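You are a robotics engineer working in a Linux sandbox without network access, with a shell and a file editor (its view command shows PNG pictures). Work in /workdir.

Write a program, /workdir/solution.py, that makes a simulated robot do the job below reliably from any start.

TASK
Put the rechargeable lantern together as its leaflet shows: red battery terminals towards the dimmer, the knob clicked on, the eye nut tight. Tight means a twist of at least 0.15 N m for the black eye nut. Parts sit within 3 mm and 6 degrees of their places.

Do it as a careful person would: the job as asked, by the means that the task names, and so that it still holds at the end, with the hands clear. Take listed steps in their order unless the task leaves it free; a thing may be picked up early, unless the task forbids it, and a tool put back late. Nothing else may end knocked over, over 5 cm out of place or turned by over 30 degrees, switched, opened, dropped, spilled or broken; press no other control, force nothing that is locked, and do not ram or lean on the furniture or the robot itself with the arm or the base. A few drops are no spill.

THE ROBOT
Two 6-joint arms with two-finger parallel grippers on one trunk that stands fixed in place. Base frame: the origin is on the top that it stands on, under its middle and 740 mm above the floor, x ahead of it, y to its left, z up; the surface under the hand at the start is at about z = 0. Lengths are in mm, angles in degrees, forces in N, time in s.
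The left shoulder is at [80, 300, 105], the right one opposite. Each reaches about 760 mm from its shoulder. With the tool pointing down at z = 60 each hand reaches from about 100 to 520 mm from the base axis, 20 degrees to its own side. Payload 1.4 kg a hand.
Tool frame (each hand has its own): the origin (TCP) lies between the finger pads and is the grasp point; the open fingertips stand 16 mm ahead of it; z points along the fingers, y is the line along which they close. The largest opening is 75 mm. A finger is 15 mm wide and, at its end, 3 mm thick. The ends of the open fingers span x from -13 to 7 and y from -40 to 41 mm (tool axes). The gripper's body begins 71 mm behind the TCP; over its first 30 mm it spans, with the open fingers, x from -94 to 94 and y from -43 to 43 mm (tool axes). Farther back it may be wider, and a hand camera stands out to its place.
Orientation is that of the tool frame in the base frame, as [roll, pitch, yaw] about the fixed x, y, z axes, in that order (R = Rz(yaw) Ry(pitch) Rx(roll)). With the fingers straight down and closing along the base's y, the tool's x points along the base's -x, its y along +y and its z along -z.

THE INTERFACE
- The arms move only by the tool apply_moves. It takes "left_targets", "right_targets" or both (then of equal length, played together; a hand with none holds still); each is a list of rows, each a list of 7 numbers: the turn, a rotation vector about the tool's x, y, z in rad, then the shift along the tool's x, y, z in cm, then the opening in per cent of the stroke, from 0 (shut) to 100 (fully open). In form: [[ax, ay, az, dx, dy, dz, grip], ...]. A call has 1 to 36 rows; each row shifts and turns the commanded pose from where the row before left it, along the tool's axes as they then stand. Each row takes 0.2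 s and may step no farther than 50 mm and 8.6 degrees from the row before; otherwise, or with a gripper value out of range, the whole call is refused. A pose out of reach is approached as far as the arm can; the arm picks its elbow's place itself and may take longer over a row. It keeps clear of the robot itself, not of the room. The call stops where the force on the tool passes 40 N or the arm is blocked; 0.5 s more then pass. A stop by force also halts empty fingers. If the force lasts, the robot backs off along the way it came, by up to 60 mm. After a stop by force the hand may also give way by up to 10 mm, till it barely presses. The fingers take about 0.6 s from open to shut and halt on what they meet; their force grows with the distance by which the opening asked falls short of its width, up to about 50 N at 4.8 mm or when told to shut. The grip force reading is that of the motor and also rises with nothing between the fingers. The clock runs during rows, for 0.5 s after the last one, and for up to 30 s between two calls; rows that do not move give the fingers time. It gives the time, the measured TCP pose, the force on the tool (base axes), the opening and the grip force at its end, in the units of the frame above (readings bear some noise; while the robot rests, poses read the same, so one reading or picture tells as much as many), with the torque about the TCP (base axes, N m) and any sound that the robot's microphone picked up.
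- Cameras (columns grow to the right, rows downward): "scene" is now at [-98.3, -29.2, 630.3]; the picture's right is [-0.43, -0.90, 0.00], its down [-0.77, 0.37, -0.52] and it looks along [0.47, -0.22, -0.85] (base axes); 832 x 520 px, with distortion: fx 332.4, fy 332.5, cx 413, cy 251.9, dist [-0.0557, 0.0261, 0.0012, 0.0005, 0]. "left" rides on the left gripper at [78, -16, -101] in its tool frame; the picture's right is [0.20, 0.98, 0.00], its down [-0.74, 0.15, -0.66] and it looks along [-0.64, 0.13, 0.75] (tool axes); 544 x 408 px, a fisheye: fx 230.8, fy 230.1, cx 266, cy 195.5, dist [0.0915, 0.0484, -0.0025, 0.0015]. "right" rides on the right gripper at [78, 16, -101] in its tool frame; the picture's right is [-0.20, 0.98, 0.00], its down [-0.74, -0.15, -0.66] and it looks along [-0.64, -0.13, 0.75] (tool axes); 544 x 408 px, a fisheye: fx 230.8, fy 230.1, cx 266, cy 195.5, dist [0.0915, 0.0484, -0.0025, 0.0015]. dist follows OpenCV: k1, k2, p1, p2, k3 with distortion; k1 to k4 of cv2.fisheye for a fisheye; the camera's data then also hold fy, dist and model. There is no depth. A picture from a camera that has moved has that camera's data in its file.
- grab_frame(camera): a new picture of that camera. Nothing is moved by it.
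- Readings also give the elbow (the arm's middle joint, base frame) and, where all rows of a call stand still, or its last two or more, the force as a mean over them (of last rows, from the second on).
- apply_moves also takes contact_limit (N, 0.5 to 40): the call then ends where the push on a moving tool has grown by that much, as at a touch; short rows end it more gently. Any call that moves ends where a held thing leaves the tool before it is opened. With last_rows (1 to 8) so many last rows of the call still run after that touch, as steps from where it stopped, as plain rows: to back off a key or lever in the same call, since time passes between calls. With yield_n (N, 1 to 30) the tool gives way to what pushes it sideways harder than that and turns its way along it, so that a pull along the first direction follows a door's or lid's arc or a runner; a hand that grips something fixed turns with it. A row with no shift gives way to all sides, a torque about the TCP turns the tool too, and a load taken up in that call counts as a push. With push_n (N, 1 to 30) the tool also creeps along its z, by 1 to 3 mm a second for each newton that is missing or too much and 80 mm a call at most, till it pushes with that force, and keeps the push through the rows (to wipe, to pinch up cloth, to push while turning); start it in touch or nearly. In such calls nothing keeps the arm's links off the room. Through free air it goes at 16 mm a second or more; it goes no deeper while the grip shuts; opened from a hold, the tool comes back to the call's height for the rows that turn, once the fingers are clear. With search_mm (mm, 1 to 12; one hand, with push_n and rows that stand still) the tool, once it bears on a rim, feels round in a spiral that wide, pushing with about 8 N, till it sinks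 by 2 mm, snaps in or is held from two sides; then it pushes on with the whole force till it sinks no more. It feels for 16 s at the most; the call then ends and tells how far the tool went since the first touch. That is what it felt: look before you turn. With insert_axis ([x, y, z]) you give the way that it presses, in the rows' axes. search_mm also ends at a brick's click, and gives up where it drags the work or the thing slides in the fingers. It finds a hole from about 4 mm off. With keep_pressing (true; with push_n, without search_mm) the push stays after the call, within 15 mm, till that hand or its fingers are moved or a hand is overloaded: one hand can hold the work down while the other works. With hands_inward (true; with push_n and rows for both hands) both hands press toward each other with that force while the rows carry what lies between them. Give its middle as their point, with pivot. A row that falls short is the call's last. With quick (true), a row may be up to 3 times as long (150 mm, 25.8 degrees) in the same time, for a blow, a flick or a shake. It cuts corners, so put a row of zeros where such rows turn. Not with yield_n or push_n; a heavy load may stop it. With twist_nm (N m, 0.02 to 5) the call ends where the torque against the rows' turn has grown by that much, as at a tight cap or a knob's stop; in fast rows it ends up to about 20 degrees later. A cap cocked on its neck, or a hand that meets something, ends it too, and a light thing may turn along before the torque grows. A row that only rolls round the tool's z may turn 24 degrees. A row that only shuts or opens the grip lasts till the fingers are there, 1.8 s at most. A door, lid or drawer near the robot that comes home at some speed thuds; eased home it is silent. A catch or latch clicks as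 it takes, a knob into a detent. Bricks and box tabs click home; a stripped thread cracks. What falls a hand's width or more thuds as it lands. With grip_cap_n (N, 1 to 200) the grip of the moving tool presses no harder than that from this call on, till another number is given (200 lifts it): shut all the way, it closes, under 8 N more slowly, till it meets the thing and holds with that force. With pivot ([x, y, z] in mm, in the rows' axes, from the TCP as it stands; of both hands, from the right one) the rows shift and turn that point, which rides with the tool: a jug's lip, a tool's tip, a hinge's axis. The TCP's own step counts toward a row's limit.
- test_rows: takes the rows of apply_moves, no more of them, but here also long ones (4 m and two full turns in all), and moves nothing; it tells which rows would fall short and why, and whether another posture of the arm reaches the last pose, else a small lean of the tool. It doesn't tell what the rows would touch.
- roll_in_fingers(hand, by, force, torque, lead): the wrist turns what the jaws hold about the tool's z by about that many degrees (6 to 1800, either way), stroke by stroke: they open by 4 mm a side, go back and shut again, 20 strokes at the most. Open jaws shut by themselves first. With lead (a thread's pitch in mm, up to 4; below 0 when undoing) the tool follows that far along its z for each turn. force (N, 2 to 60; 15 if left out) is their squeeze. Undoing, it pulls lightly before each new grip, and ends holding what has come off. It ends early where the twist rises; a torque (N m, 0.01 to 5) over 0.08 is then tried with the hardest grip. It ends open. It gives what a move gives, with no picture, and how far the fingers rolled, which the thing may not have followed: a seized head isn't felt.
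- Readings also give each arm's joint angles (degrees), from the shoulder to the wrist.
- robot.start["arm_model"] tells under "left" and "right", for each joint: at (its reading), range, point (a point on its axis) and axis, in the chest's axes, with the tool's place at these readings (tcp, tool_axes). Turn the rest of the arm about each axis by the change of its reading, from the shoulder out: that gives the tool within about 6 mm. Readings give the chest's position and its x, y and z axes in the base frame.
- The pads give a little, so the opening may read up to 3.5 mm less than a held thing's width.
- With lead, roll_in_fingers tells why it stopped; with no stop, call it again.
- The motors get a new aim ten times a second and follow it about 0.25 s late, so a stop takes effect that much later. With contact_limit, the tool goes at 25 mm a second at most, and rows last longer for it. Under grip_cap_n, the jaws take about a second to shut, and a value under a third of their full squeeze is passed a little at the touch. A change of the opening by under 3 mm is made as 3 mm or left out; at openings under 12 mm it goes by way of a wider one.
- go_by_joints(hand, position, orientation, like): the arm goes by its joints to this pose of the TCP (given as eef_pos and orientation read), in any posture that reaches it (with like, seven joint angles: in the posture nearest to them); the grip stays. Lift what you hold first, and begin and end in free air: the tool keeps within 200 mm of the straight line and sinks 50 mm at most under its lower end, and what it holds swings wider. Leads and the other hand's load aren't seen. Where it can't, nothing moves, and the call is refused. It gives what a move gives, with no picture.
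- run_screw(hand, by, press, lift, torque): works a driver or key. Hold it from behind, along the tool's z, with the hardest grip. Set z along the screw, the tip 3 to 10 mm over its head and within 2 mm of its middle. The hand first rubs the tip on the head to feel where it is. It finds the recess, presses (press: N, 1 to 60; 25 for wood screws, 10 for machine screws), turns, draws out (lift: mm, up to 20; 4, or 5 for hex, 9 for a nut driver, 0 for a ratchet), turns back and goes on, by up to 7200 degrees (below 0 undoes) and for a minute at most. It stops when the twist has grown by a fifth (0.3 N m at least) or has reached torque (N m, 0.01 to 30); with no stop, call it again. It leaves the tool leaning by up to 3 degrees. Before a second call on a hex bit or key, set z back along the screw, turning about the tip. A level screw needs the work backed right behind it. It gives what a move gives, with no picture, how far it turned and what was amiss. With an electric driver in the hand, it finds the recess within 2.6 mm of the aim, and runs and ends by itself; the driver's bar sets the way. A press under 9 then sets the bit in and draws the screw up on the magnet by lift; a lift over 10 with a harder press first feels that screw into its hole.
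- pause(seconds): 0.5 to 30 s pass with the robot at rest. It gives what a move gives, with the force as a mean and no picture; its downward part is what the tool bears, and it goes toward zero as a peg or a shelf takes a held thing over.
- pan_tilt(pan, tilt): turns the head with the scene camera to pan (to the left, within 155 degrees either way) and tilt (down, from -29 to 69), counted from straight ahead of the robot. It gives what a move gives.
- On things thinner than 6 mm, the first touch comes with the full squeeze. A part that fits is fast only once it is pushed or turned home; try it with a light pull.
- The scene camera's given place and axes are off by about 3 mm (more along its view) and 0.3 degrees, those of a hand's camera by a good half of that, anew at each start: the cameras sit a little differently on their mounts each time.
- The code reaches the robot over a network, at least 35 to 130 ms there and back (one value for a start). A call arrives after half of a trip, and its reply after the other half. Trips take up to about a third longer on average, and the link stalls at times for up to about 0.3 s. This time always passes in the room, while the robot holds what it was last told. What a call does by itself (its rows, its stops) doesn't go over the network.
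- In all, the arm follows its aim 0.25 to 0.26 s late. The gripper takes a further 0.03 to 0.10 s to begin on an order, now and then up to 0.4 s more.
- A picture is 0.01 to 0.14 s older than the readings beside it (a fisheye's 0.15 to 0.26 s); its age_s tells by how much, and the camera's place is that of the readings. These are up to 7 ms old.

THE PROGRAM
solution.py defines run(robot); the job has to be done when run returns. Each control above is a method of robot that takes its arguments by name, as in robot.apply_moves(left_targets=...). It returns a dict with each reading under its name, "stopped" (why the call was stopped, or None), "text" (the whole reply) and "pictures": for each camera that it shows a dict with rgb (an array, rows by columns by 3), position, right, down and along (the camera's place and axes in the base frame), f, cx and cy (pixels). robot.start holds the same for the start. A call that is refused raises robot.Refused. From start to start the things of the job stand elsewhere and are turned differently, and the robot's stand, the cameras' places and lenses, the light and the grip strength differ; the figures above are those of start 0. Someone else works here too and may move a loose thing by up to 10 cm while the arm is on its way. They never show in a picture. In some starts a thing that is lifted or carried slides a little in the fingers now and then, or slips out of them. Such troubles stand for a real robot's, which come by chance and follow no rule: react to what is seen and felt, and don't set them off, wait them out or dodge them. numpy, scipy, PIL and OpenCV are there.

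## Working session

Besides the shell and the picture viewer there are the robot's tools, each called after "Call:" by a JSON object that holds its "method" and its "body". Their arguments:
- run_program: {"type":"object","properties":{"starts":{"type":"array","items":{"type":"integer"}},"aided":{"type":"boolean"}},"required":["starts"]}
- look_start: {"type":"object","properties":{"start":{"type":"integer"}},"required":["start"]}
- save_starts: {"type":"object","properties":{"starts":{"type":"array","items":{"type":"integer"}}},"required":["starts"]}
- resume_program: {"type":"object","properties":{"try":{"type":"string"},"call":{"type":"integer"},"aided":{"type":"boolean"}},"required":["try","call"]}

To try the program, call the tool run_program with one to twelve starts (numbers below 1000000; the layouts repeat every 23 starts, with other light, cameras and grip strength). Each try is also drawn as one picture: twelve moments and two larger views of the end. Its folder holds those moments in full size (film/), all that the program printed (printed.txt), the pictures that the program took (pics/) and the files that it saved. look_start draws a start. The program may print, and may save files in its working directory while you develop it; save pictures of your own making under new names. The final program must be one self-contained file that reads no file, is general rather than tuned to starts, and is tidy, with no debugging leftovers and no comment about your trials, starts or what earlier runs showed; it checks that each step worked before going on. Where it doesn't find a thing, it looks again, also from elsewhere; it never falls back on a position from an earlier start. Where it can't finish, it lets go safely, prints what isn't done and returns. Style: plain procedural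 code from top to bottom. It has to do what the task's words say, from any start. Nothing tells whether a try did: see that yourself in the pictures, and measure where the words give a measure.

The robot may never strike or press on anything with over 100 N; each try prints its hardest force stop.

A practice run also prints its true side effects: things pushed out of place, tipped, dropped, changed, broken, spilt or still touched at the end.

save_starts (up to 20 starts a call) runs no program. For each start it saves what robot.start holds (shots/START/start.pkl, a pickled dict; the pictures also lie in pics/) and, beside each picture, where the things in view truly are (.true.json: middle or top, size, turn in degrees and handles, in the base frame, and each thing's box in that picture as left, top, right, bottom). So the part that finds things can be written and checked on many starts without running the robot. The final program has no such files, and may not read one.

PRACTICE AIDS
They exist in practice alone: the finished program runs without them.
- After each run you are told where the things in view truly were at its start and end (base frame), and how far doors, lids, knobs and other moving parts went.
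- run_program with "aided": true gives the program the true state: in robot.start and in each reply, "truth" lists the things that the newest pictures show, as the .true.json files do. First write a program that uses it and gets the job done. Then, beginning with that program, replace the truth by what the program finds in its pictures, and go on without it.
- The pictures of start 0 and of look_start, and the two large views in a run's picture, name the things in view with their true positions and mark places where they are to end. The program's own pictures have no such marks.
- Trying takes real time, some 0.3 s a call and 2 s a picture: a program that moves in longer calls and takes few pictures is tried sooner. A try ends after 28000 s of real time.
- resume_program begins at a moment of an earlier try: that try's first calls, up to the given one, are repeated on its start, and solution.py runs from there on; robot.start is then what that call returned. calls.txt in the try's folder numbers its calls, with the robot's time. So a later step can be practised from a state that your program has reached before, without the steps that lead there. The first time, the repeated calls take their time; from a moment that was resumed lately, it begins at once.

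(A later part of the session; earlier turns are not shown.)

Call:
{"method": "run_program", "body": {"starts": [47,100,101,102,103,104,105,106,107,108,111,112], "aided": true}}

```text
start 47: the program ran to its end; ended at 1409 s after 884 calls; force stops 0; side effects: none; picture: runs/022_start47/film.png
truly, at the start (base frame, mm): lantern base middle [329.0, -145.0, 79.0], turned -38.0 degrees; blue battery middle [185.0, -75.0, 17.0], turned -179.0 degrees; blue battery middle [227.0, -248.0, 17.0], turned 114.0 degrees; dimmer switch middle [353.0, 90.0, 27.0], turned 57.0 degrees; lantern deck middle [266.0, 37.0, 18.0], turned -48.0 degrees; reflector ring middle [437.0, -316.0, 7.0], turned 83.0 degrees; lamp column middle [607.0, -482.0, 32.0], turned 100.0 degrees; clear globe middle [495.0, -215.0, 42.0], turned 135.0 degrees; lantern hood middle [587.0, -382.0, 14.0], turned -144.0 degrees; yellow dimmer knob middle [87.0, 74.0, 8.0], turned 111.0 degrees; black eye nut middle [475.0, -372.0, 15.0], turned -146.0 degrees; lantern leaflet middle [613.0, -40.0, 133.0], turned -52.0 degrees
truly, at the end (base frame, mm): lantern base middle [327.0, -152.0, 79.0], turned -41.0 degrees; dimmer switch middle [302.0, -180.0, 31.0], turned -41.0 degrees; lantern deck middle [327.0, -152.0, 42.0], turned -41.0 degrees; reflector ring middle [326.0, -152.0, 53.0], turned 109.0 degrees; lamp column middle [326.0, -151.0, 91.0], turned -169.0 degrees; clear globe middle [326.0, -152.0, 89.0], turned -169.0 degrees; lantern hood middle [326.0, -152.0, 138.0], turned -109.0 degrees; yellow dimmer knob middle [302.0, -180.0, 56.0], turned 38.0 degrees; black eye nut middle [327.0, -152.0, 167.0], turned 128.0 degrees; clamp disc middle [-178.0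, 604.0, 5.0], turned -52.0 degrees; scrap tray middle [-248.0, 474.0, 12.0], turned -52.0 degrees; burnt transformer middle [-249.0, 687.0, 14.0], turned -32.0 degrees; new transformer middle [-353.0, 603.0, 14.0], turned 18.0 degrees
placed 10 cpu 46 real 3738

start 100: the program ran to its end; ended at 2191 s after 1501 calls; force stops 0; side effects: wl deck is still touched; picture: runs/022_start100/film.png
truly, at the start (base frame, mm): lantern base middle [269.0, -378.0, 79.0], turned 165.0 degrees; blue battery middle [159.0, -311.0, 17.0], turned -166.0 degrees; blue battery middle [225.0, -44.0, 17.0], turned 81.0 degrees; dimmer switch middle [365.0, 1.0, 27.0], turned 99.0 degrees; lantern deck middle [315.0, -197.0, 18.0], turned 159.0 degrees; reflector ring middle [406.0, -379.0, 7.0], turned -157.0 degrees; lamp column middle [431.0, -655.0, 32.0], turned -22.0 degrees; clear globe middle [319.0, -750.0, 42.0], turned -128.0 degrees; lantern hood middle [302.0, -641.0, 14.0], turned 134.0 degrees; yellow dimmer knob middle [150.0, -239.0, 8.0], turned 157.0 degrees; black eye nut middle [172.0, -576.0, 15.0], turned -162.0 degrees; lantern leaflet middle [553.0, -330.0, 133.0], turned -86.0 degrees; clamp disc middle [250.0, 565.0, 5.0], turned -85.0 degrees; scrap tray middle [120.0, 494.0, 12.0], turned -85.0 degrees; burnt transformer middle [235.0, 673.0, 14.0], turned -65.0 degrees
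truly, at the end (base frame, mm): lantern base middle [275.0, -379.0, 79.0], turned 168.0 degrees; dimmer switch middle [290.0, -344.0, 34.0], turned 168.0 degrees; lantern deck middle [276.0, -379.0, 57.0], turned 161.0 degrees; reflector ring middle [406.0, -379.0, 7.0], turned -157.0 degrees; lamp column middle [431.0, -655.0, 32.0], turned -22.0 degrees; lantern hood middle [302.0, -641.0, 14.0], turned 134.0 degrees; black eye nut middle [172.0, -576.0, 15.0], turned -162.0 degrees; new transformer middle [103.0, 659.0, 14.0], turned -15.0 degrees; scrap tray middle [120.0, 494.0, 12.0], turned -85.0 degrees; lantern leaflet middle [553.0, -330.0, 133.0], turned -86.0 degrees; burnt transformer middle [235.0, 673.0, 14.0], turned -65.0 degrees; clamp disc middle [250.0, 565.0, 5.0], turned -85.0 degrees; amplifier chassis middle [106.0, 874.0, 27.0], turned -85.0 degrees
EXC RuntimeError('dev limit')
placed 3 cpu 41 real 4419

start 101: the program ran to its end; ended at 1058 s after 782 calls; force stops 1, the hardest at 40 N; side effects: none; picture: runs/022_start101/film.png
truly, at the start (base frame, mm): lantern base middle [404.0, -128.0, 79.0], turned -108.0 degrees; blue battery middle [84.0, -151.0, 17.0], turned -67.0 degrees; blue battery middle [268.0, -279.0, 17.0], turned -123.0 degrees; dimmer switch middle [332.0, 147.0, 27.0], turned -118.0 degrees; lantern deck middle [210.0, -14.0, 18.0], turned -69.0 degrees; reflector ring middle [202.0, -231.0, 7.0], turned -172.0 degrees; lamp column middle [543.0, -254.0, 32.0], turned 45.0 degrees; clear globe middle [601.0, -438.0, 42.0], turned -66.0 degrees; lantern hood middle [478.0, -326.0, 14.0], turned -3.0 degrees; yellow dimmer knob middle [126.0, -68.0, 8.0], turned -146.0 degrees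; black eye nut middle [328.0, -259.0, 15.0], turned 43.0 degrees; lantern leaflet middle [610.0, -23.0, 133.0], turned -47.0 degrees
truly, at the end (base frame, mm): lantern base middle [301.0, -492.0, 79.0], turned -131.0 degrees; blue battery middle [321.0, -475.0, 21.0], turned -131.0 degrees; dimmer switch middle [273.0, -468.0, 31.0], turned 49.0 degrees; lantern deck middle [330.0, -113.0, 18.0], turned 59.0 degrees; reflector ring middle [202.0, -231.0, 7.0], turned -172.0 degrees; lamp column middle [543.0, -254.0, 32.0], turned 45.0 degrees; clear globe middle [601.0, -438.0, 42.0], turned -66.0 degrees; lantern hood middle [478.0, -326.0, 14.0], turned -3.0 degrees; yellow dimmer knob middle [126.0, -68.0, 8.0], turned -146.0 degrees; black eye nut middle [328.0, -259.0, 15.0], turned 43.0 degrees; clamp disc middle [-194.0, 546.0, 5.0], turned -49.0 degrees; scrap tray middle [-255.0, 411.0, 12.0], turned -49.0 degrees; burnt transformer middle [-271.0, 623.0, 14.0], turned -29.0 degrees
placed 3 cpu 55 real 1685

start 102: the program ran to its end; ended at 355 s after 205 calls; force stops 0; side effects: none; picture: runs/022_start102/film.png
truly, at the start (base frame, mm): lantern base middle [189.0, -180.0, 79.0], turned 17.0 degrees; blue battery middle [45.0, 160.0, 17.0], turned 7.0 degrees; blue battery middle [251.0, -33.0, 17.0], turned -44.0 degrees; dimmer switch middle [80.0, -129.0, 27.0], turned 100.0 degrees; lantern deck middle [126.0, 57.0, 18.0], turned -122.0 degrees; reflector ring middle [428.0, -103.0, 7.0], turned 102.0 degrees; lamp column middle [493.0, -417.0, 32.0], turned 28.0 degrees; clear globe middle [466.0, -296.0, 42.0], turned -149.0 degrees; lantern hood middle [287.0, -292.0, 14.0], turned 164.0 degrees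; yellow dimmer knob middle [142.0, 240.0, 8.0], turned 68.0 degrees; black eye nut middle [441.0, -374.0, 15.0], turned 58.0 degrees; lantern leaflet middle [469.0, 101.0, 133.0], turned -45.0 degrees
truly, at the end (base frame, mm): lantern base middle [333.0, -459.0, 79.0], turned 59.0 degrees; blue battery middle [53.0, 159.0, 17.0], turned 0.0 degrees; blue battery middle [344.0, -435.0, 21.0], turned 58.0 degrees; dimmer switch middle [80.0, -129.0, 27.0], turned 100.0 degrees; lantern deck middle [126.0, 57.0, 18.0], turned -122.0 degrees; reflector ring middle [428.0, -103.0, 7.0], turned 102.0 degrees; lamp column middle [493.0, -417.0, 32.0], turned 28.0 degrees; clear globe middle [466.0, -296.0, 42.0], turned -149.0 degrees; lantern hood middle [287.0, -292.0, 14.0], turned 164.0 degrees; yellow dimmer knob middle [142.0, 240.0, 8.0], turned 68.0 degrees; black eye nut middle [441.0, -374.0, 15.0], turned 58.0 degrees; lantern leaflet middle [469.0, 101.0, 133.0], turned -45.0 degrees
placed 1 cpu 37 real 495

start 103: the program ran to its end; ended at 1728 s after 1257 calls; force stops 0; side effects: none; picture: runs/022_start103/film.png
truly, at the start (base frame, mm): lantern base middle [381.0, -149.0, 79.0], turned -54.0 degrees; blue battery middle [476.0, -279.0, 17.0], turned 66.0 degrees; blue battery middle [233.0, -26.0, 17.0], turned -142.0 degrees; dimmer switch middle [244.0, -199.0, 27.0], turned -175.0 degrees; lantern deck middle [325.0, 35.0, 18.0], turned -116.0 degrees; reflector ring middle [588.0, -184.0, 7.0], turned 71.0 degrees; lamp column middle [409.0, -291.0, 32.0], turned 103.0 degrees; clear globe middle [656.0, -350.0, 42.0], turned -127.0 degrees; lantern hood middle [718.0, -261.0, 14.0], turned 8.0 degrees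; yellow dimmer knob middle [204.0, 55.0, 8.0], turned -129.0 degrees; black eye nut middle [524.0, -235.0, 15.0], turned -132.0 degrees; lantern leaflet middle [575.0, 67.0, 133.0], turned -39.0 degrees
truly, at the end (base frame, mm): lantern base middle [383.0, -149.0, 79.0], turned -57.0 degrees; blue battery middle [401.0, -169.0, 22.0], turned -57.0 degrees; lantern deck middle [383.0, -150.0, 42.0], turned -58.0 degrees; reflector ring middle [383.0, -150.0, 53.0], turned -131.0 degrees; lamp column middle [383.0, -149.0, 91.0], turned -114.0 degrees; clear globe middle [384.0, -150.0, 89.0], turned -97.0 degrees; lantern hood middle [384.0, -149.0, 138.0], turned 97.0 degrees; yellow dimmer knob middle [351.0, -170.0, 56.0], turned -46.0 degrees; black eye nut middle [383.0, -149.0, 167.0], turned 120.0 degrees
placed 10 cpu 47 real 5292

start 104: the program ran to its end; ended at 488 s after 266 calls; force stops 0; side effects: none; picture: runs/022_start104/film.png
truly, at the start (base frame, mm): lantern base middle [250.0, -228.0, 79.0], turned 128.0 degrees; blue battery middle [416.0, -359.0, 17.0], turned -145.0 degrees; blue battery middle [285.0, -24.0, 17.0], turned -24.0 degrees; dimmer switch middle [388.0, 40.0, 27.0], turned 93.0 degrees; lantern deck middle [409.0, -114.0, 18.0], turned -177.0 degrees; reflector ring middle [563.0, -335.0, 7.0], turned 89.0 degrees; lamp column middle [395.0, -418.0, 32.0], turned -134.0 degrees; clear globe middle [487.0, -475.0, 42.0], turned 47.0 degrees; lantern hood middle [508.0, -225.0, 14.0], turned -132.0 degrees; yellow dimmer knob middle [283.0, 46.0, 8.0], turned 171.0 degrees; black eye nut middle [322.0, -355.0, 15.0], turned -139.0 degrees; lantern leaflet middle [576.0, 5.0, 133.0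], turned -61.0 degrees
truly, at the end (base frame, mm): blue battery middle [254.0, -19.0, 11.0], turned 173.0 degrees; dimmer switch middle [388.0, 40.0, 27.0], turned 93.0 degrees; lantern deck middle [409.0, -114.0, 18.0], turned -177.0 degrees; reflector ring middle [563.0, -335.0, 7.0], turned 89.0 degrees; lantern hood middle [508.0, -225.0, 14.0], turned -132.0 degrees; yellow dimmer knob middle [283.0, 46.0, 8.0], turned 171.0 degrees; clamp disc middle [-68.0, 632.0, 5.0], turned -59.0 degrees; burnt transformer middle [-130.0, 723.0, 14.0], turned -39.0 degrees; scrap tray middle [-152.0, 511.0, 12.0], turned -59.0 degrees; new transformer middle [-242.0, 651.0, 14.0], turned 11.0 degrees; amplifier chassis middle [-335.0, 845.0, 27.0], turned -59.0 degrees
placed 1 cpu 48 real 648

start 105: the program ran to its end; ended at 1364 s after 817 calls; force stops 0; side effects: none; picture: runs/022_start105/film.png
truly, at the start (base frame, mm): lantern base middle [308.0, -117.0, 79.0], turned -50.0 degrees; blue battery middle [509.0, -160.0, 17.0], turned 95.0 degrees; blue battery middle [80.0, -137.0, 17.0], turned 151.0 degrees; dimmer switch middle [350.0, 17.0, 27.0], turned -122.0 degrees; lantern deck middle [182.0, 12.0, 18.0], turned 61.0 degrees; reflector ring middle [424.0, -368.0, 7.0], turned 136.0 degrees; lamp column middle [387.0, -42.0, 32.0], turned 162.0 degrees; clear globe middle [370.0, -259.0, 42.0], turned 135.0 degrees; lantern hood middle [614.0, -300.0, 14.0], turned -12.0 degrees; yellow dimmer knob middle [187.0, 181.0, 8.0], turned 96.0 degrees; black eye nut middle [500.0, -310.0, 15.0], turned -139.0 degrees; lantern leaflet middle [534.0, 71.0, 133.0], turned -50.0 degrees
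truly, at the end (base frame, mm): lantern base middle [309.0, -121.0, 79.0], turned -50.0 degrees; blue battery middle [387.0, -449.0, 11.0], turned -168.0 degrees; dimmer switch middle [350.0, 17.0, 27.0], turned -122.0 degrees; lantern deck middle [182.0, 12.0, 18.0], turned 61.0 degrees; lamp column middle [387.0, -42.0, 32.0], turned 162.0 degrees; lantern hood middle [614.0, -300.0, 14.0], turned -12.0 degrees; yellow dimmer knob middle [187.0, 181.0, 8.0], turned 96.0 degrees; clamp disc middle [-245.0, 633.0, 5.0], turned -50.0 degrees; scrap tray middle [-310.0, 500.0, 12.0], turned -50.0 degrees; burnt transformer middle [-319.0, 713.0, 14.0], turned -30.0 degrees
placed 1 cpu 111 real 1965

start 106: the program ran to its end; ended at 1323 s after 917 calls; force stops 0; side effects: none; picture: runs/022_start106/film.png
truly, at the start (base frame, mm): lantern base middle [189.0, -111.0, 79.0], turned 130.0 degrees; blue battery middle [405.0, -238.0, 17.0], turned 25.0 degrees; blue battery middle [241.0, -244.0, 17.0], turned 80.0 degrees; dimmer switch middle [378.0, -37.0, 27.0], turned -88.0 degrees; lantern deck middle [196.0, 74.0, 18.0], turned 39.0 degrees; reflector ring middle [453.0, -375.0, 7.0], turned -153.0 degrees; lamp column middle [595.0, -363.0, 32.0], turned -102.0 degrees; clear globe middle [491.0, -217.0, 42.0], turned 48.0 degrees; lantern hood middle [345.0, -160.0, 14.0], turned 105.0 degrees; yellow dimmer knob middle [331.0, 86.0, 8.0], turned -136.0 degrees; black eye nut middle [540.0, -302.0, 15.0], turned 65.0 degrees; lantern leaflet middle [576.0, 66.0, 133.0], turned -53.0 degrees
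truly, at the end (base frame, mm): lantern base middle [189.0, -111.0, 79.0], turned 130.0 degrees; lantern deck middle [189.0, -112.0, 42.0], turned 130.0 degrees; reflector ring middle [188.0, -112.0, 54.0], turned 168.0 degrees; lamp column middle [188.0, -112.0, 91.0], turned -36.0 degrees; clear globe middle [188.0, -112.0, 89.0], turned 136.0 degrees; lantern hood middle [188.0, -112.0, 139.0], turned -175.0 degrees; yellow dimmer knob middle [218.0, -87.0, 56.0], turned 46.0 degrees; black eye nut middle [189.0, -111.0, 173.0], turned 116.0 degrees; clamp disc middle [-133.0, 617.0, 5.0], turned -52.0 degrees; burnt transformer middle [-205.0, 699.0, 14.0], turned -32.0 degrees; scrap tray middle [-202.0, 486.0, 12.0], turned -52.0 degrees; new transformer middle [-308.0, 614.0, 14.0], turned 18.0 degrees
placed 10 cpu 63 real 2261

start 107: the program ran to its end; ended at 2093 s after 1501 calls; force stops 0; side effects: wl cell0 is still touched; picture: runs/022_start107/film.png
truly, at the start (base frame, mm): lantern base middle [277.0, 8.0, 79.0], turned 33.0 degrees; blue battery middle [344.0, -91.0, 17.0], turned 51.0 degrees; blue battery middle [242.0, 123.0, 17.0], turned 147.0 degrees; dimmer switch middle [149.0, -72.0, 27.0], turned -123.0 degrees; lantern deck middle [156.0, -205.0, 18.0], turned -32.0 degrees; reflector ring middle [396.0, -391.0, 7.0], turned -177.0 degrees; lamp column middle [500.0, -232.0, 32.0], turned -66.0 degrees; clear globe middle [426.0, -255.0, 42.0], turned -68.0 degrees; lantern hood middle [447.0, -510.0, 14.0], turned 126.0 degrees; yellow dimmer knob middle [379.0, -60.0, 8.0], turned 141.0 degrees; black eye nut middle [480.0, -301.0, 15.0], turned -75.0 degrees; lantern leaflet middle [514.0,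 70.0, 133.0], turned -51.0 degrees
truly, at the end (base frame, mm): lantern base middle [278.0, 8.0, 79.0], turned 32.0 degrees; blue battery middle [252.0, 11.0, 31.0], turned 171.0 degrees; blue battery middle [242.0, 123.0, 17.0], turned 147.0 degrees; dimmer switch middle [149.0, -72.0, 27.0], turned -123.0 degrees; lantern deck middle [156.0, -205.0, 18.0], turned -32.0 degrees; reflector ring middle [396.0, -391.0, 7.0], turned -177.0 degrees; lamp column middle [500.0, -232.0, 32.0], turned -66.0 degrees; clear globe middle [426.0, -255.0, 42.0], turned -68.0 degrees; lantern hood middle [447.0, -510.0, 14.0], turned 126.0 degrees; yellow dimmer knob middle [379.0, -60.0, 8.0], turned 141.0 degrees; black eye nut middle [480.0, -301.0, 15.0], turned -75.0 degrees; lantern leaflet middle [514.0, 70.0, 133.0], turned -51.0 degrees; clamp disc middle [-261.0, 636.0, 5.0], turned -51.0 degrees; burnt transformer middle [-335.0, 717.0, 14.0], turned -31.0 degrees; scrap tray middle [-327.0, 504.0, 12.0], turned -51.0 degrees
EXC RuntimeError('dev limit')
placed 0 cpu 38 real 3396

start 108: the program ran to its end; ended at 1780 s after 1287 calls; force stops 0; side effects: none; picture: runs/022_start108/film.png
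truly, at the start (base frame, mm): lantern base middle [364.0, -42.0, 79.0], turned 23.0 degrees; blue battery middle [514.0, 24.0, 17.0], turned -160.0 degrees; blue battery middle [235.0, -64.0, 17.0], turned -121.0 degrees; dimmer switch middle [214.0, -8.0, 27.0], turned 7.0 degrees; lantern deck middle [394.0, 336.0, 18.0], turned 84.0 degrees; reflector ring middle [535.0, -138.0, 7.0], turned -50.0 degrees; lamp column middle [532.0, -224.0, 32.0], turned -94.0 degrees; clear globe middle [489.0, -357.0, 42.0], turned 38.0 degrees; lantern hood middle [202.0, -325.0, 14.0], turned 94.0 degrees; yellow dimmer knob middle [414.0, 133.0, 8.0], turned -76.0 degrees; black eye nut middle [357.0, -294.0, 15.0], turned -102.0 degrees; lantern leaflet middle [663.0, 11.0, 133.0], turned -80.0 degrees
truly, at the end (base frame, mm): lantern base middle [365.0, -44.0, 79.0], turned 21.0 degrees; lantern deck middle [366.0, -45.0, 41.0], turned 20.0 degrees; reflector ring middle [366.0, -44.0, 53.0], turned 100.0 degrees; lamp column middle [364.0, -45.0, 91.0], turned -23.0 degrees; clear globe middle [366.0, -44.0, 89.0], turned 128.0 degrees; lantern hood middle [366.0, -44.0, 138.0], turned -176.0 degrees; yellow dimmer knob middle [379.0, -80.0, 56.0], turned -66.0 degrees; black eye nut middle [365.0, -44.0, 167.0], turned 171.0 degrees; scrap tray middle [145.0, 798.0, 12.0], turned -80.0 degrees; new transformer middle [111.0, 960.0, 14.0], turned -10.0 degrees
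placed 10 cpu 45 real 4552

start 111: the program ran to its end; ended at 1906 s after 1246 calls; force stops 0; side effects: none; picture: runs/022_start111/film.png
truly, at the start (base frame, mm): lantern base middle [231.0, -74.0, 79.0], turned 91.0 degrees; blue battery middle [498.0, 130.0, 17.0], turned -113.0 degrees; blue battery middle [368.0, 632.0, 17.0], turned -77.0 degrees; dimmer switch middle [415.0, 562.0, 27.0], turned 113.0 degrees; lantern deck middle [318.0, 426.0, 18.0], turned -71.0 degrees; reflector ring middle [227.0, 247.0, 7.0], turned -134.0 degrees; lamp column middle [380.0, 279.0, 32.0], turned 16.0 degrees; clear globe middle [470.0, -89.0, 42.0], turned 174.0 degrees; lantern hood middle [202.0, 140.0, 14.0], turned -172.0 degrees; yellow dimmer knob middle [264.0, 302.0, 8.0], turned -7.0 degrees; black eye nut middle [406.0, 217.0, 15.0], turned -177.0 degrees; light bulb middle [115.0, -578.0, -73.0], turned 118.0 degrees
truly, at the end (base frame, mm): lantern base middle [231.0, -72.0, 79.0], turned 89.0 degrees; lantern deck middle [231.0, -73.0, 41.0], turned 90.0 degrees; reflector ring middle [231.0, -73.0, 53.0], turned 165.0 degrees; lamp column middle [231.0, -72.0, 91.0], turned 24.0 degrees; clear globe middle [231.0, -73.0, 89.0], turned -118.0 degrees; lantern hood middle [231.0, -73.0, 138.0], turned 148.0 degrees; yellow dimmer knob middle [269.0, -73.0, 56.0], turned 125.0 degrees; black eye nut middle [231.0, -72.0, 167.0], turned -3.0 degrees; light bulb middle [115.0, -578.0, -73.0], turned 118.0 degrees
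placed 10 cpu 52 real 4517

start 112: the program ran to its end; ended at 1537 s after 1003 calls; force stops 0; side effects: none; picture: runs/022_start112/film.png
truly, at the start (base frame, mm): lantern base middle [554.0, -247.0, 79.0], turned -75.0 degrees; blue battery middle [233.0, -247.0, 17.0], turned -47.0 degrees; blue battery middle [154.0, 138.0, 17.0], turned -103.0 degrees; dimmer switch middle [146.0, -160.0, 27.0], turned 3.0 degrees; lantern deck middle [307.0, -91.0, 18.0], turned 129.0 degrees; reflector ring middle [506.0, -97.0, 7.0], turned -43.0 degrees; lamp column middle [332.0, -255.0, 32.0], turned 96.0 degrees; clear globe middle [445.0, -445.0, 42.0], turned 5.0 degrees; lantern hood middle [615.0, -416.0, 14.0], turned 84.0 degrees; yellow dimmer knob middle [338.0, 74.0, 8.0], turned -53.0 degrees; black eye nut middle [433.0, -107.0, 15.0], turned -123.0 degrees; lantern leaflet middle [589.0, 68.0, 133.0], turned -48.0 degrees
truly, at the end (base frame, mm): lantern base middle [298.0, -463.0, 79.0], turned -125.0 degrees; lantern deck middle [298.0, -463.0, 41.0], turned -125.0 degrees; reflector ring middle [297.0, -463.0, 53.0], turned -118.0 degrees; lamp column middle [297.0, -463.0, 91.0], turned 143.0 degrees; clear globe middle [297.0, -463.0, 89.0], turned 42.0 degrees; lantern hood middle [298.0, -463.0, 138.0], turned 113.0 degrees; yellow dimmer knob middle [267.0, -441.0, 56.0], turned -166.0 degrees; clamp disc middle [-211.0, 599.0, 5.0], turned -48.0 degrees; burnt transformer middle [-289.0, 676.0, 14.0], turned -28.0 degrees; scrap tray middle [-271.0, 464.0, 12.0], turned -48.0 degrees
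placed 10 cpu 61 real 3894
```

```bash
cd /workdir; ls; ls runs | tail -15; cd dev; ls; wc -l src/*
```

```text
dev
pics
runs
shots
solution.py
start0
tmp
020_start65
020_start66
021_start23
022_start100
022_start101
022_start102
022_start103
022_start104
022_start105
022_start106
022_start107
022_start108
022_start111
022_start112
022_start47
build.py
c1.py
c2.py
c3.py
c4.py
chk.py
ed.py
exp.py
fg.py
fz.py
jl.py
kin.py
lan.py
lg
mont.py
mv.py
ov.py
q1.py
sc.py
sc2.py
sc3.py
src
t1.py
t2.py
t3.py
t4.py
tb.py
tr.py
util.py
v0.py
wrap.py
x0.py
   126 src/10_geometry.py
   172 src/20_shapes.py
   206 src/30_pictures.py
   296 src/40_estimate.py
   106 src/50_room.py
   173 src/55_survey.py
   252 src/60_plan.py
   169 src/70_motion.py
    76 src/80_look.py
   334 src/85_handle.py
   151 src/90_run.py
  2061 total
```

```bash
cd /workdir/dev; cat src/85_handle.py
```

```text
# ---------------------------------------------------------------- picking and placing

GRIP_FORCE = 35
# Where a part may meet a rim: the height above its seat, and how widely it then feels by shifting and by turning.
RIMS = {"battery": [(10, .35, .9)], "dimmer": [(10, .4, 1.2)], "deck": [(113, .5, 0), (13, .1, 2)], "knob": [(9, .45, 0)],
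        "reflector": [(11, .45, 0)], "column": [(99.5, .45, 0)], "globe": [(10, .45, 0)],
        "hood": [(32, .45, 0), (5, .35, 0)], "nut": [(6, .45, 0)]}
PUSH = {"battery": 21, "dimmer": 13, "knob": 21}  # N that press a part home while it is held
THREAD_PITCH, THREAD_USED = 1., 5.
TIGHT = .22  # N m beyond the twist of the running nut


def close_on(hand, name, width):
    set_gap(hand, 0, grip_cap_n=GRIP_FORCE)
    arms[hand]["hold"] = arms[hand]["gap"]
    if abs(arms[hand]["gap"] + 1 - width) > 4:
        raise Trouble(f"the fingers did not close on the {name}")


def lost_hold(hand):
    return arms[hand]["gap"] < .6 * arms[hand]["hold"]


def pick(hand, name, grip):
    """Picks a part up; returns False, with nothing done, if it is no longer where the grip was planned for."""
    poses, widths, _ = grips_of(KIND[name])
    tool, width, planned = poses[grip], widths[grip[0]], located(name)
    set_gap(hand, wide_gap(width))
    travel(hand, arm_joints(hand, shift(z=55) @ planned @ tool), 55)
    for lift in (25, 0):
        shown = look(hand, name)
        moved_by = untwist(inv(planned) @ located(name))
        if not shown or norm(moved_by[:3]) > 12 or norm(moved_by[3:]) > 12:
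            return False
        settle(hand, shift(z=lift) @ located(name) @ tool, 2 if lift else 1.1)
    refine(hand_view(hand, picture(hand)), name, 6)
    close_on(hand, name, width)
    # The fingers centre what they close on and square it with their faces.
    astray = untwist(shift(*-PAD) @ held_pose(hand, name) @ tool @ shift(*PAD))
    held = shift(*PAD) @ twist(astray * [1, 0, 1, 0, 1, GRIPS[KIND[name]][grip[0]][3] is None]) @ shift(*-PAD) @ inv(tool)
    assume(name, hand, inv(located(hand)) @ true_tool(hand) @ held, [.9, .9, .7, .6, .6, .8])
    glide(hand, shift(z=55) @ true_tool(hand))
    check_hold(hand, name)
    return True


def check_hold(hand, name):
    """Measures how a part lies in the fingers, where it may have slid or turned; returns the picture's view."""
    if lost_hold(hand):
        raise Trouble(f"the {name} slipped out of the fingers")
    view = hand_view(hand, picture(hand))
    doubt(name, [.2, .2, .3, .3, .3, .3])
    before, pose, pad = covariance.copy(), located(name), true_tool(hand) @ shift(*PAD)
    slides = [pad @ shift(x, 0, z) @ turn(Y, lean) @ inv(pad) @ pose
              for x, z, lean in grid([0, -4, 4], [0, 5, -3], [0, -5, 5]) if not x * lean]
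    spins = [pose @ turn(Z, degrees) for degrees in (-12, -6, 6, 12) if KIND[name] in ("dimmer", "deck")]
    swings = [pad @ shift(z=z) @ turn(Y, lean) @ inv(pad) @ pose for z, lean in grid([0, 8], range(-40, 41, 10))]
    best, chosen = .4, (before, None)
    for guesses, slide, lean, cost in (([pose], 0, 0, 0), (slides + spins, 4, 3, .15), (swings, 6, 20, .3)):
        if best < .9 - cost:
            steps = twist(1e-3 * np.diag([.75 * slide, slide / 40, slide, slide / 8, lean, slide / 8]))
            play_room = untwist(inv(pose) @ pad @ steps @ inv(pad) @ pose) / 1e-3
            covariance[np.ix_(SLOTS[name], SLOTS[name])] += play_room.T @ play_room + np.diag([0, 0, 0, 0, 0, slide ** 2])
            for guess in guesses:
                result = fit(view, name, inv(view["pose"]) @ guess, 6 if slide else 4)
                if merit(result) - cost > best:
                    best, chosen = merit(result) - cost, (covariance.copy(), result)
    covariance[:] = chosen[0]
    if chosen[1]:
        accept(view, chosen[1])
    return view


def shown_share(hand, tool, points):
    """How many of these points the hand's camera would see past the fingers and their load."""
    camera = tool @ inv(true_tool(hand)) @ located(hand) @ arms[hand]["mount"]
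    shapes = [posed(inv(camera) @ tool, hand_shape(arms[hand]["gap"]))]
    shapes += [posed(inv(camera) @ tool @ held_pose(hand, name), PLAIN[KIND[name]]) for name in parts_on(hand)]
    local = moved(inv(camera), points)
    directions = local / norm(local, axis=1, keepdims=True)
    return np.mean((cast(join(*shapes)[0], directions)[0] < 0) & (directions[:, Z] > .6) & (abs(directions[:, Y]) < .7))


def seat_tool(hand, name, degrees):
    """The tool's pose that puts a held part in its seat, turned by so much."""
    place = located("base") @ SEAT[name]
    if name == "knob":
        place = located("deck") @ inv(SEAT["deck"]) @ SEAT[name]
    if name == "deck":
        place = place @ turn(Z, np.degrees(things["dimmer"]["pose"][X, 3] / -SEAT["dimmer"][Y, 3]))
    return place @ turn(Z, degrees) @ inv(held_pose(hand, name))


def lookout(hand, name, above):
    """A posture near a pose of the tool, if it can be with the load over the rod's top, from which the base shows."""
    rim = moved(turn(Z, np.arange(0, 360, 20)), np.array([[RADIUS["base"], 0, 22.]]))[:, 0]
    marks = moved(located("base"), np.r_[rim, grid([0], [0], range(70, 160, 15))])
    rise = ROD_TOP + 5 - SEAT[name][Z, 3] - LEAD_IN[name]
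    steps = grid([0, -50, 50, -100, 100], [0, -50, 50, -100, 100], np.unique([0, rise]))
    tools = shift(*steps.T) @ above
    joints = arm_joints(hand, tools)
    near = clearance(hand, joints, arms[hand]["gap"], obstacles(), load_balls(name, held_pose(hand, name)))[0]
    rating = np.array([min(shown_share(hand, tool, marks), .6) for tool in tools]) - norm(steps - [0, 0, rise], axis=1) / 1000
    rating[1:] -= 9 * ((joint_room(joints - offsets(hand)) < 2) | (near < min(8, near[0])))[1:]
    return joints[rating.argmax()]


def approach_seat(hand, name):
    """Carries a part to above its seat, looking at the base on the way; returns the turn that suits the arm best."""
    for _ in range(4):
        base, turns = located("base"), np.array(SYMMETRY[KIND[name]])
        ratings = rate_seating(hand, name, base, turn(Z, turns) @ inv(held_pose(hand, name)), arms[hand]["gap"], 2.5)
        if not np.isfinite(ratings.max()):
            raise Trouble(f"the {name} cannot be seated as it is held")
        degrees = turns[ratings.argmax()] + NUT_STROKE / 2 * (name == "nut")
        travel(hand, lookout(hand, name, shift(z=LEAD_IN[name]) @ seat_tool(hand, name, degrees)))
        check_hold(hand, name)
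        if look(hand, "base") and things["base"]["turn known"] and norm(untwist(inv(base) @ located("base"))) < 10:
            above = shift(z=LEAD_IN[name]) @ seat_tool(hand, name, degrees)
            travel(hand, arm_joints(hand, above), LEAD_IN[name] - LET_GO[name])
            return degrees
    raise Trouble("the base does not show")


def height_over(hand, tool):
    return true_tool(hand)[Z, 3] - tool[Z, 3]


def sink(hand, tool, height, step=8, slack=2.4):
    """Lowers the hand to a height over a pose in short steps; returns whether nothing held it up."""
    aim = height_over(hand, tool)
    while aim > height:
        aim = max(height, aim - step)
        glide(hand, shift(z=aim) @ tool, 4, free=False)
        if height_over(hand, tool) > aim + slack:
            return False
    return True


def feel_in(hand, name, tool, rim, sideways, swing):
    """Taps round a rim, ever wider and firmer, until the part goes past it; returns the pose that it went in on, or None."""
    for _ in range(12):
        if sink(hand, tool, rim + 3, slack=5):
            break
    if sink(hand, tool, rim - 6, 2.5) or height_over(hand, tool) < 2.8:
        return tool
    centre, touches = held_pose(hand, name), []
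    for tap in range(1, 37):
        touches.append(height_over(hand, tool))
        level, angle = np.median(touches), 2.4 * tap
        step = tap ** .5 * np.array([sideways * np.cos(angle), sideways * np.sin(angle), 0, 0, 0, swing * np.sin(1.9 * tap)])
        trial = tool @ centre @ twist(step) @ inv(centre)
        glide(hand, shift(z=level + 2) @ trial, free=False)
        glide(hand, shift(z=level - 3 - tap / 12) @ trial, 4, free=False)
        if height_over(hand, tool) < level - 1:
            sink(hand, trial, level - 7, 2.5, 3.5)
            if height_over(hand, tool) < level - 3:
                return trial
    return None


def rub(hand, radius):
    """Circles with a light push, so that a part that hangs on an edge drops in."""
    angle = np.linspace(0, 4 * np.pi, 25)
    out = radius * np.sin(angle / 4)
    press_along(hand, arm_joints(hand, shift(out * np.cos(angle), out * np.sin(angle)) @ true_tool(hand)), 4)


def clicked():
    return "snap" in link["heard"]


def press_home(hand, most):
    """Presses down ever harder, up to so many newtons or until something clicks."""
    start = true_tool(hand)
    for newtons in range(5, most + 1, 4):
        if not clicked():
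            press_along(hand, arm_joints(hand, shift(z=[min(0, height_over(hand, start))] * 2) @ start), newtons)
    relax(hand)


def line_up(hand, name, degrees):
    """Holds a part just over the first rim on its way; returns the tool's pose at the seat."""
    foot, rim = held_pose(hand, name)[:3, 3], RIMS[KIND[name]][0][0]
    settle(hand, shift(z=rim + 5) @ seat_tool(hand, name, degrees), 2, foot)
    refine(check_hold(hand, name), "base")
    tool = seat_tool(hand, name, degrees)
    settle(hand, shift(z=rim + 3) @ tool, .8, foot)
    return tool


def push_in(hand, name, tool):
    """Takes a part past its rims and presses it home; returns whether it got past them."""
    link["heard"] = ""
    for rim in RIMS[KIND[name]]:
        tool = feel_in(hand, name, tool, *rim)
        if tool is None:
            return False
    if LET_GO[name]:
        for _ in range(3):
            if height_over(hand, tool) < LET_GO[name] - 1:
                glide(hand, shift(z=LET_GO[name]) @ tool, free=False)
        return True
    for _ in range(12):
        if sink(hand, tool, -2.5, slack=4) or height_over(hand, tool) < 5:
            break
        rub(hand, 1.5)
    if KIND[name] in PUSH:
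        press_home(hand, PUSH[KIND[name]])
    elif height_over(hand, tool) > 1.5:
        rub(hand, 1.5)
    relax(hand)
    return True


def seat(hand, name):
    """Lowers a held part into its seat; returns the pose that it has there on the base."""
    degrees = approach_seat(hand, name)
    if name == "nut":
        sink(hand, line_up(hand, name, degrees), 3, 2.5)
        rub(hand, 2.5)
        turn_nut(hand, inv(held_pose(hand, name)), [])
        return shift(z=THREAD_USED) @ SEAT[name]
    for _ in range(3):
        if push_in(hand, name, line_up(hand, name, degrees)):
            refine(check_hold(hand, name), "base")
            error = untwist(inv(located("base") @ SEAT[name] @ turn(Z, degrees)) @ located(name))
            if clicked() or error[Z] < LET_GO[name] + 4 + RADIUS[name] / 20 and norm(error[3:5]) < 7:
                return SEAT[name] @ turn(Z, degrees)
        glide(hand, shift(z=max(0, RIMS[KIND[name]][0][0] + 5 + SEAT[name][Z, 3] - located(name)[Z, 3])) @ true_tool(hand), free=False)
    raise Trouble(f"the {name} does not go into its seat")


def press_knob():
    """Presses on the knob's top with the shut fingertips."""
    poses, _, rating = grips_of("knob")
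    knob = shift(z=HEIGHT["knob"] - GRIPS["knob"][0][0]) @ located("knob")
    ratings = [rating[0] - abs(TILTS)[:, None] + rate_path(hand, knob @ poses[0], (0, 15, 30), 0, obstacles("knob")) for hand in HANDS]
    hand, tool = handiest("knob", ratings, poses[0])
    tips = moved(tool, np.array([(PAD[X], 0, 16)]))[0]
    tool = located("knob") @ shift(-tips[X], -tips[Y], HEIGHT["knob"] - GRIPS["knob"][0][0]) @ tool
    set_gap(hand, 0, grip_cap_n=GRIP_FORCE)
    travel(hand, arm_joints(hand, shift(z=30) @ tool), 30)
    settle(hand, shift(z=10) @ tool, 1)
    sink(hand, tool, -1, 3)
    press_home(hand, 33)
    glide(hand, shift(z=30) @ true_tool(hand))
    if not clicked():
        print("The knob was pressed home, but no click was heard.")


def handiest(name, ratings, tools):
    """Gets the hand ready that is rated best for a part on the lantern; returns it and its tool's pose."""
    rating, (index, *grip) = best_grip(np.array([value - 6 * (not arms[hand]["calibrated"]) for hand, value in zip(HANDS, ratings)]))
    if not np.isfinite(rating):
        raise Trouble(f"no hand can reach the {name}")
    park(other_hand(HANDS[index]))
    examine(HANDS[index], "base")
    return HANDS[index], tools[tuple(grip)]


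def turn_nut(hand, grip, strokes, push=9):
    """One stroke clockwise, pressing so that the lantern stays; returns the twists on the way and their rise over the free strokes'."""
    start, twists = true_tool(hand), []
    centre = shift(*(start @ inv(grip))[:3, 3])
    running = np.median(strokes[:10], 0) if len(strokes) > 2 else np.full(NUT_STROKE // 15, .15)
    for first in range(0, NUT_STROKE, 15):
        press_along(hand, arm_joints(hand, centre @ turn(Z, -np.linspace(first, first + 15, 4)) @ inv(centre) @ start), push)
        twists.append(link["reply"][hand + "_torque"][Z])
        rise = np.array(twists) - running[:len(twists)]
        if rise[-1] > TIGHT or rise[-2:].sum() > TIGHT * 1.2:
            break
    return twists, rise[-1]


def tighten():
    """Screws the nut down until a fresh grip meets the full twist at once."""
    (poses,), (width,), (rating,) = grips_of("nut")
    hand, grip = handiest("nut", [rating + rate_seating(hand, "nut", located("base"), poses, width, 1) for hand in HANDS], poses)
    grip = turn(Z, heading(located("base")) + NUT_STROKE / 2) @ shift(z=2) @ grip
    set_gap(hand, width + 10)
    travel(hand, arm_joints(hand, shift(*located("nut")[:3, 3] + [0, 0, 35]) @ grip), 35)
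    strokes, force, push = [], GRIP_FORCE, 9
    for _ in range(36):
        refine(hand_view(hand, picture(hand)), "base")
        settle(hand, shift(*located("nut")[:3, 3]) @ grip, 1)
        set_gap(hand, 0, grip_cap_n=force)
        if abs(arms[hand]["gap"] + 1 - width) > 4:
            raise Trouble("the fingers did not close on the nut")
        twists, rise = turn_nut(hand, grip, strokes, push)
        if len(twists) == NUT_STROKE // 15:
            strokes.append(twists)
        elif rise < TIGHT:
            force, push = 200, min(push + 4, 21)
        relax(hand)
        set_gap(hand, width + 10)
        height = max(0, things["nut"]["pose"][Z, 3] - SEAT["nut"][Z, 3] - THREAD_PITCH * len(twists) * 15 / 360) * (len(twists) > 1)
        assume("nut", "base", shift(z=height) @ SEAT["nut"], [.2, .2, .3, .2, .2, .1])
        if len(twists) == 1:
            return glide(hand, shift(z=35) @ true_tool(hand))
        doubt("base", [1, 1, 0, 0, 0, 2])
        back = turn(Z, heading(true_tool(hand) @ inv(grip)) * (1 - eased(16)))
        follow(hand, arm_joints(hand, shift(*located("nut")[:3, 3]) @ back @ grip))
    raise Trouble("the nut does not come tight")


def let_go(hand):
    """Opens the fingers a little, but does not leave them wedged against what is round them."""
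    relax(hand)
    gap = arms[hand]["gap"] + 6.5
    set_gap(hand, gap)
    if arms[hand]["gap"] < min(gap, 75) - 2.5:
        set_gap(hand, arms[hand]["gap"] - .5)


def put_down(hand, name, goal):
    travel(hand, arm_joints(hand, shift(z=55) @ goal @ inv(held_pose(hand, name))), 55)
    check_hold(hand, name)
    tool = goal @ inv(held_pose(hand, name))
    settle(hand, shift(z=6) @ tool, 1.5)
    sink(hand, tool, -2)
    let_go(hand)
    assume_on_table(name, goal, 2, 2)
    glide(hand, shift(z=55) @ true_tool(hand))


def back_off(hand):
    """Lifts the hand straight up until it and its load are clear of all things, or as far as it reaches."""
    load = [load_balls(name, held_pose(hand, name)) for name in parts_on(hand)]
    joints = arm_joints(hand, shift(z=np.arange(0, 165, 5.)) @ true_tool(hand))
    joints = joints[:np.append(joint_room(joints - offsets(hand)) > -1, False).argmin()]
    if len(joints) > 1:
        clear = np.minimum(*clearance(hand, joints, arms[hand]["gap"], obstacles(), *load)) > 12
        follow(hand, joints[:1 + np.append(clear[:-1], True).argmax()])
```

```bash
cd /workdir/dev; cat src/90_run.py
```

```text
# ---------------------------------------------------------------- the job

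relays = []  # the parts that were set down on the way to their seats
redone = []  # the parts that were taken off their seats again


def nearest_hand(name):
    return min(HANDS, key=lambda hand: reach_error(hand, located(name)[:3, 3], 0) - 150 * arms[hand]["calibrated"])


def loose_parts():
    return [name for name in list(PARTS)[1:] if name not in parts_on("base")]


def locate(name):
    """Makes sure of a part's pose with a hand's camera, searching the table anew if it is not where it was."""
    for searches in range(4):
        if searches or name not in things:
            survey(loose_parts() + ["base"] * (not parts_on("base")))
        if name in things:
            hand = nearest_hand(name)
            park(other_hand(hand))
            if examine(hand, name):
                return
            mistakes.append((KIND[name], located(name)))
    raise Stuck(f"the {name} does not show")


def take(name, plan):
    """Picks a part up as planned; returns False if the plan has to be made anew."""
    hand, grip, _ = plan
    park(other_hand(hand))
    if not arms[hand]["calibrated"]:
        examine(hand, name)
        return False
    return pick(hand, name, grip)


def place_base():
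    """Moves the base to where all its seats are in easy reach; returns whether it stands there."""
    locate("base")
    plan = plan_base() if relays.count("base") < 2 else None
    if plan and take("base", plan):
        put_down(plan[0], "base", plan[2])
        relays.append("base")
    return plan is None


def mount(hand, name):
    """Seats a held part, lets go and checks it; one that does not sit is gripped again, if it can come off."""
    pose = seat(hand, name)
    tool, held, width = true_tool(hand), things[name]["pose"], arms[hand]["gap"] + 1
    let_go(hand)
    assume(name, "base", pose, [.6, .6, 1, .5, .5, 2])
    doubt("base", [1, 1, 0, 0, 0, 1])
    glide(hand, shift(z=LEAD_IN[name] - LET_GO[name]) @ tool)
    if examine(hand, name):
        return
    if name in redone or name in ("knob", "reflector", "nut"):
        print(f"The {name} went down into its seat, but does not show there plainly.")
        return
    redone.append(name)
    travel(hand, arm_joints(hand, shift(z=LEAD_IN[name]) @ tool), LEAD_IN[name])
    settle(hand, tool, 1.5)
    close_on(hand, name, width)
    assume(name, hand, held, [2, 1, 2, 1, 3, 2])
    raise Trouble(f"the {name} does not sit right")


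def place_part(name):
    """Makes the next move with a part; returns whether it is now in its seat and fast."""
    if name not in parts_on("base"):
        if not things["base"]["turn known"]:
            locate("base")
        locate(name)
        hand, _, goal = plan = plan_part(name, 10 + 14 * relays.count(name))
        if not take(name, plan):
            return False
        if goal is not None:
            put_down(hand, name, goal)
            relays.append(name)
            return False
        mount(hand, name)
    if name == "knob" and not clicked():
        press_knob()
    if name == "nut":
        tighten()
    return True


def recover():
    """After a mishap: lifts the hands clear, and sets down what they still hold."""
    for hand in HANDS:
        relax(hand)
        for name in parts_on(hand):
            if lost_hold(hand):
                below = shift(*located(name)[:2, 3])
                things.pop(name)
                assume_on_table(name, below, 30, 1)
        if not parts_on(hand) and not arms[hand]["opening"]:
            let_go(hand)
        back_off(hand)
        for name in parts_on(hand):
            put_down(hand, name, plan_rest(hand, name))


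def persist(step, *arguments):
    """Repeats a step until it says that it is done, recovering from its mishaps."""
    for hand in HANDS:
        arms[hand]["barred"].clear()
    shaken = False
    for _ in range(14):
        try:
            if shaken:
                recover()
            shaken = False
            if step(*arguments):
                return
        except Trouble as trouble:
            print(f"Trying again: {trouble}.")
            shaken = True
    raise Stuck("there were too many mishaps")


def withdraw():
    """Leaves the hands empty and clear, as well as that can be done."""
    for _ in range(3):
        try:
            recover()
            break
        except Trouble as trouble:
            print(f"While letting go: {trouble}.")
    for hand in HANDS:
        park(hand)


def run(robot):
    connect(robot)
    to_do = list(PARTS)[1:]
    try:
        found = [find for view in sweep((-50, 0, 50)) for find in candidates(view, PARTS)]
        choose_parts(found, list(PARTS))
        survey(list(PARTS), found)
        persist(place_base)
        while to_do:
            persist(place_part, to_do[0])
            to_do.pop(0)
        print("The lantern is together.")
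    except (Trouble, Stuck) as trouble:
        print(f"Stopped, as {trouble}. Not done: {', '.join(to_do)}.")
    withdraw()
```

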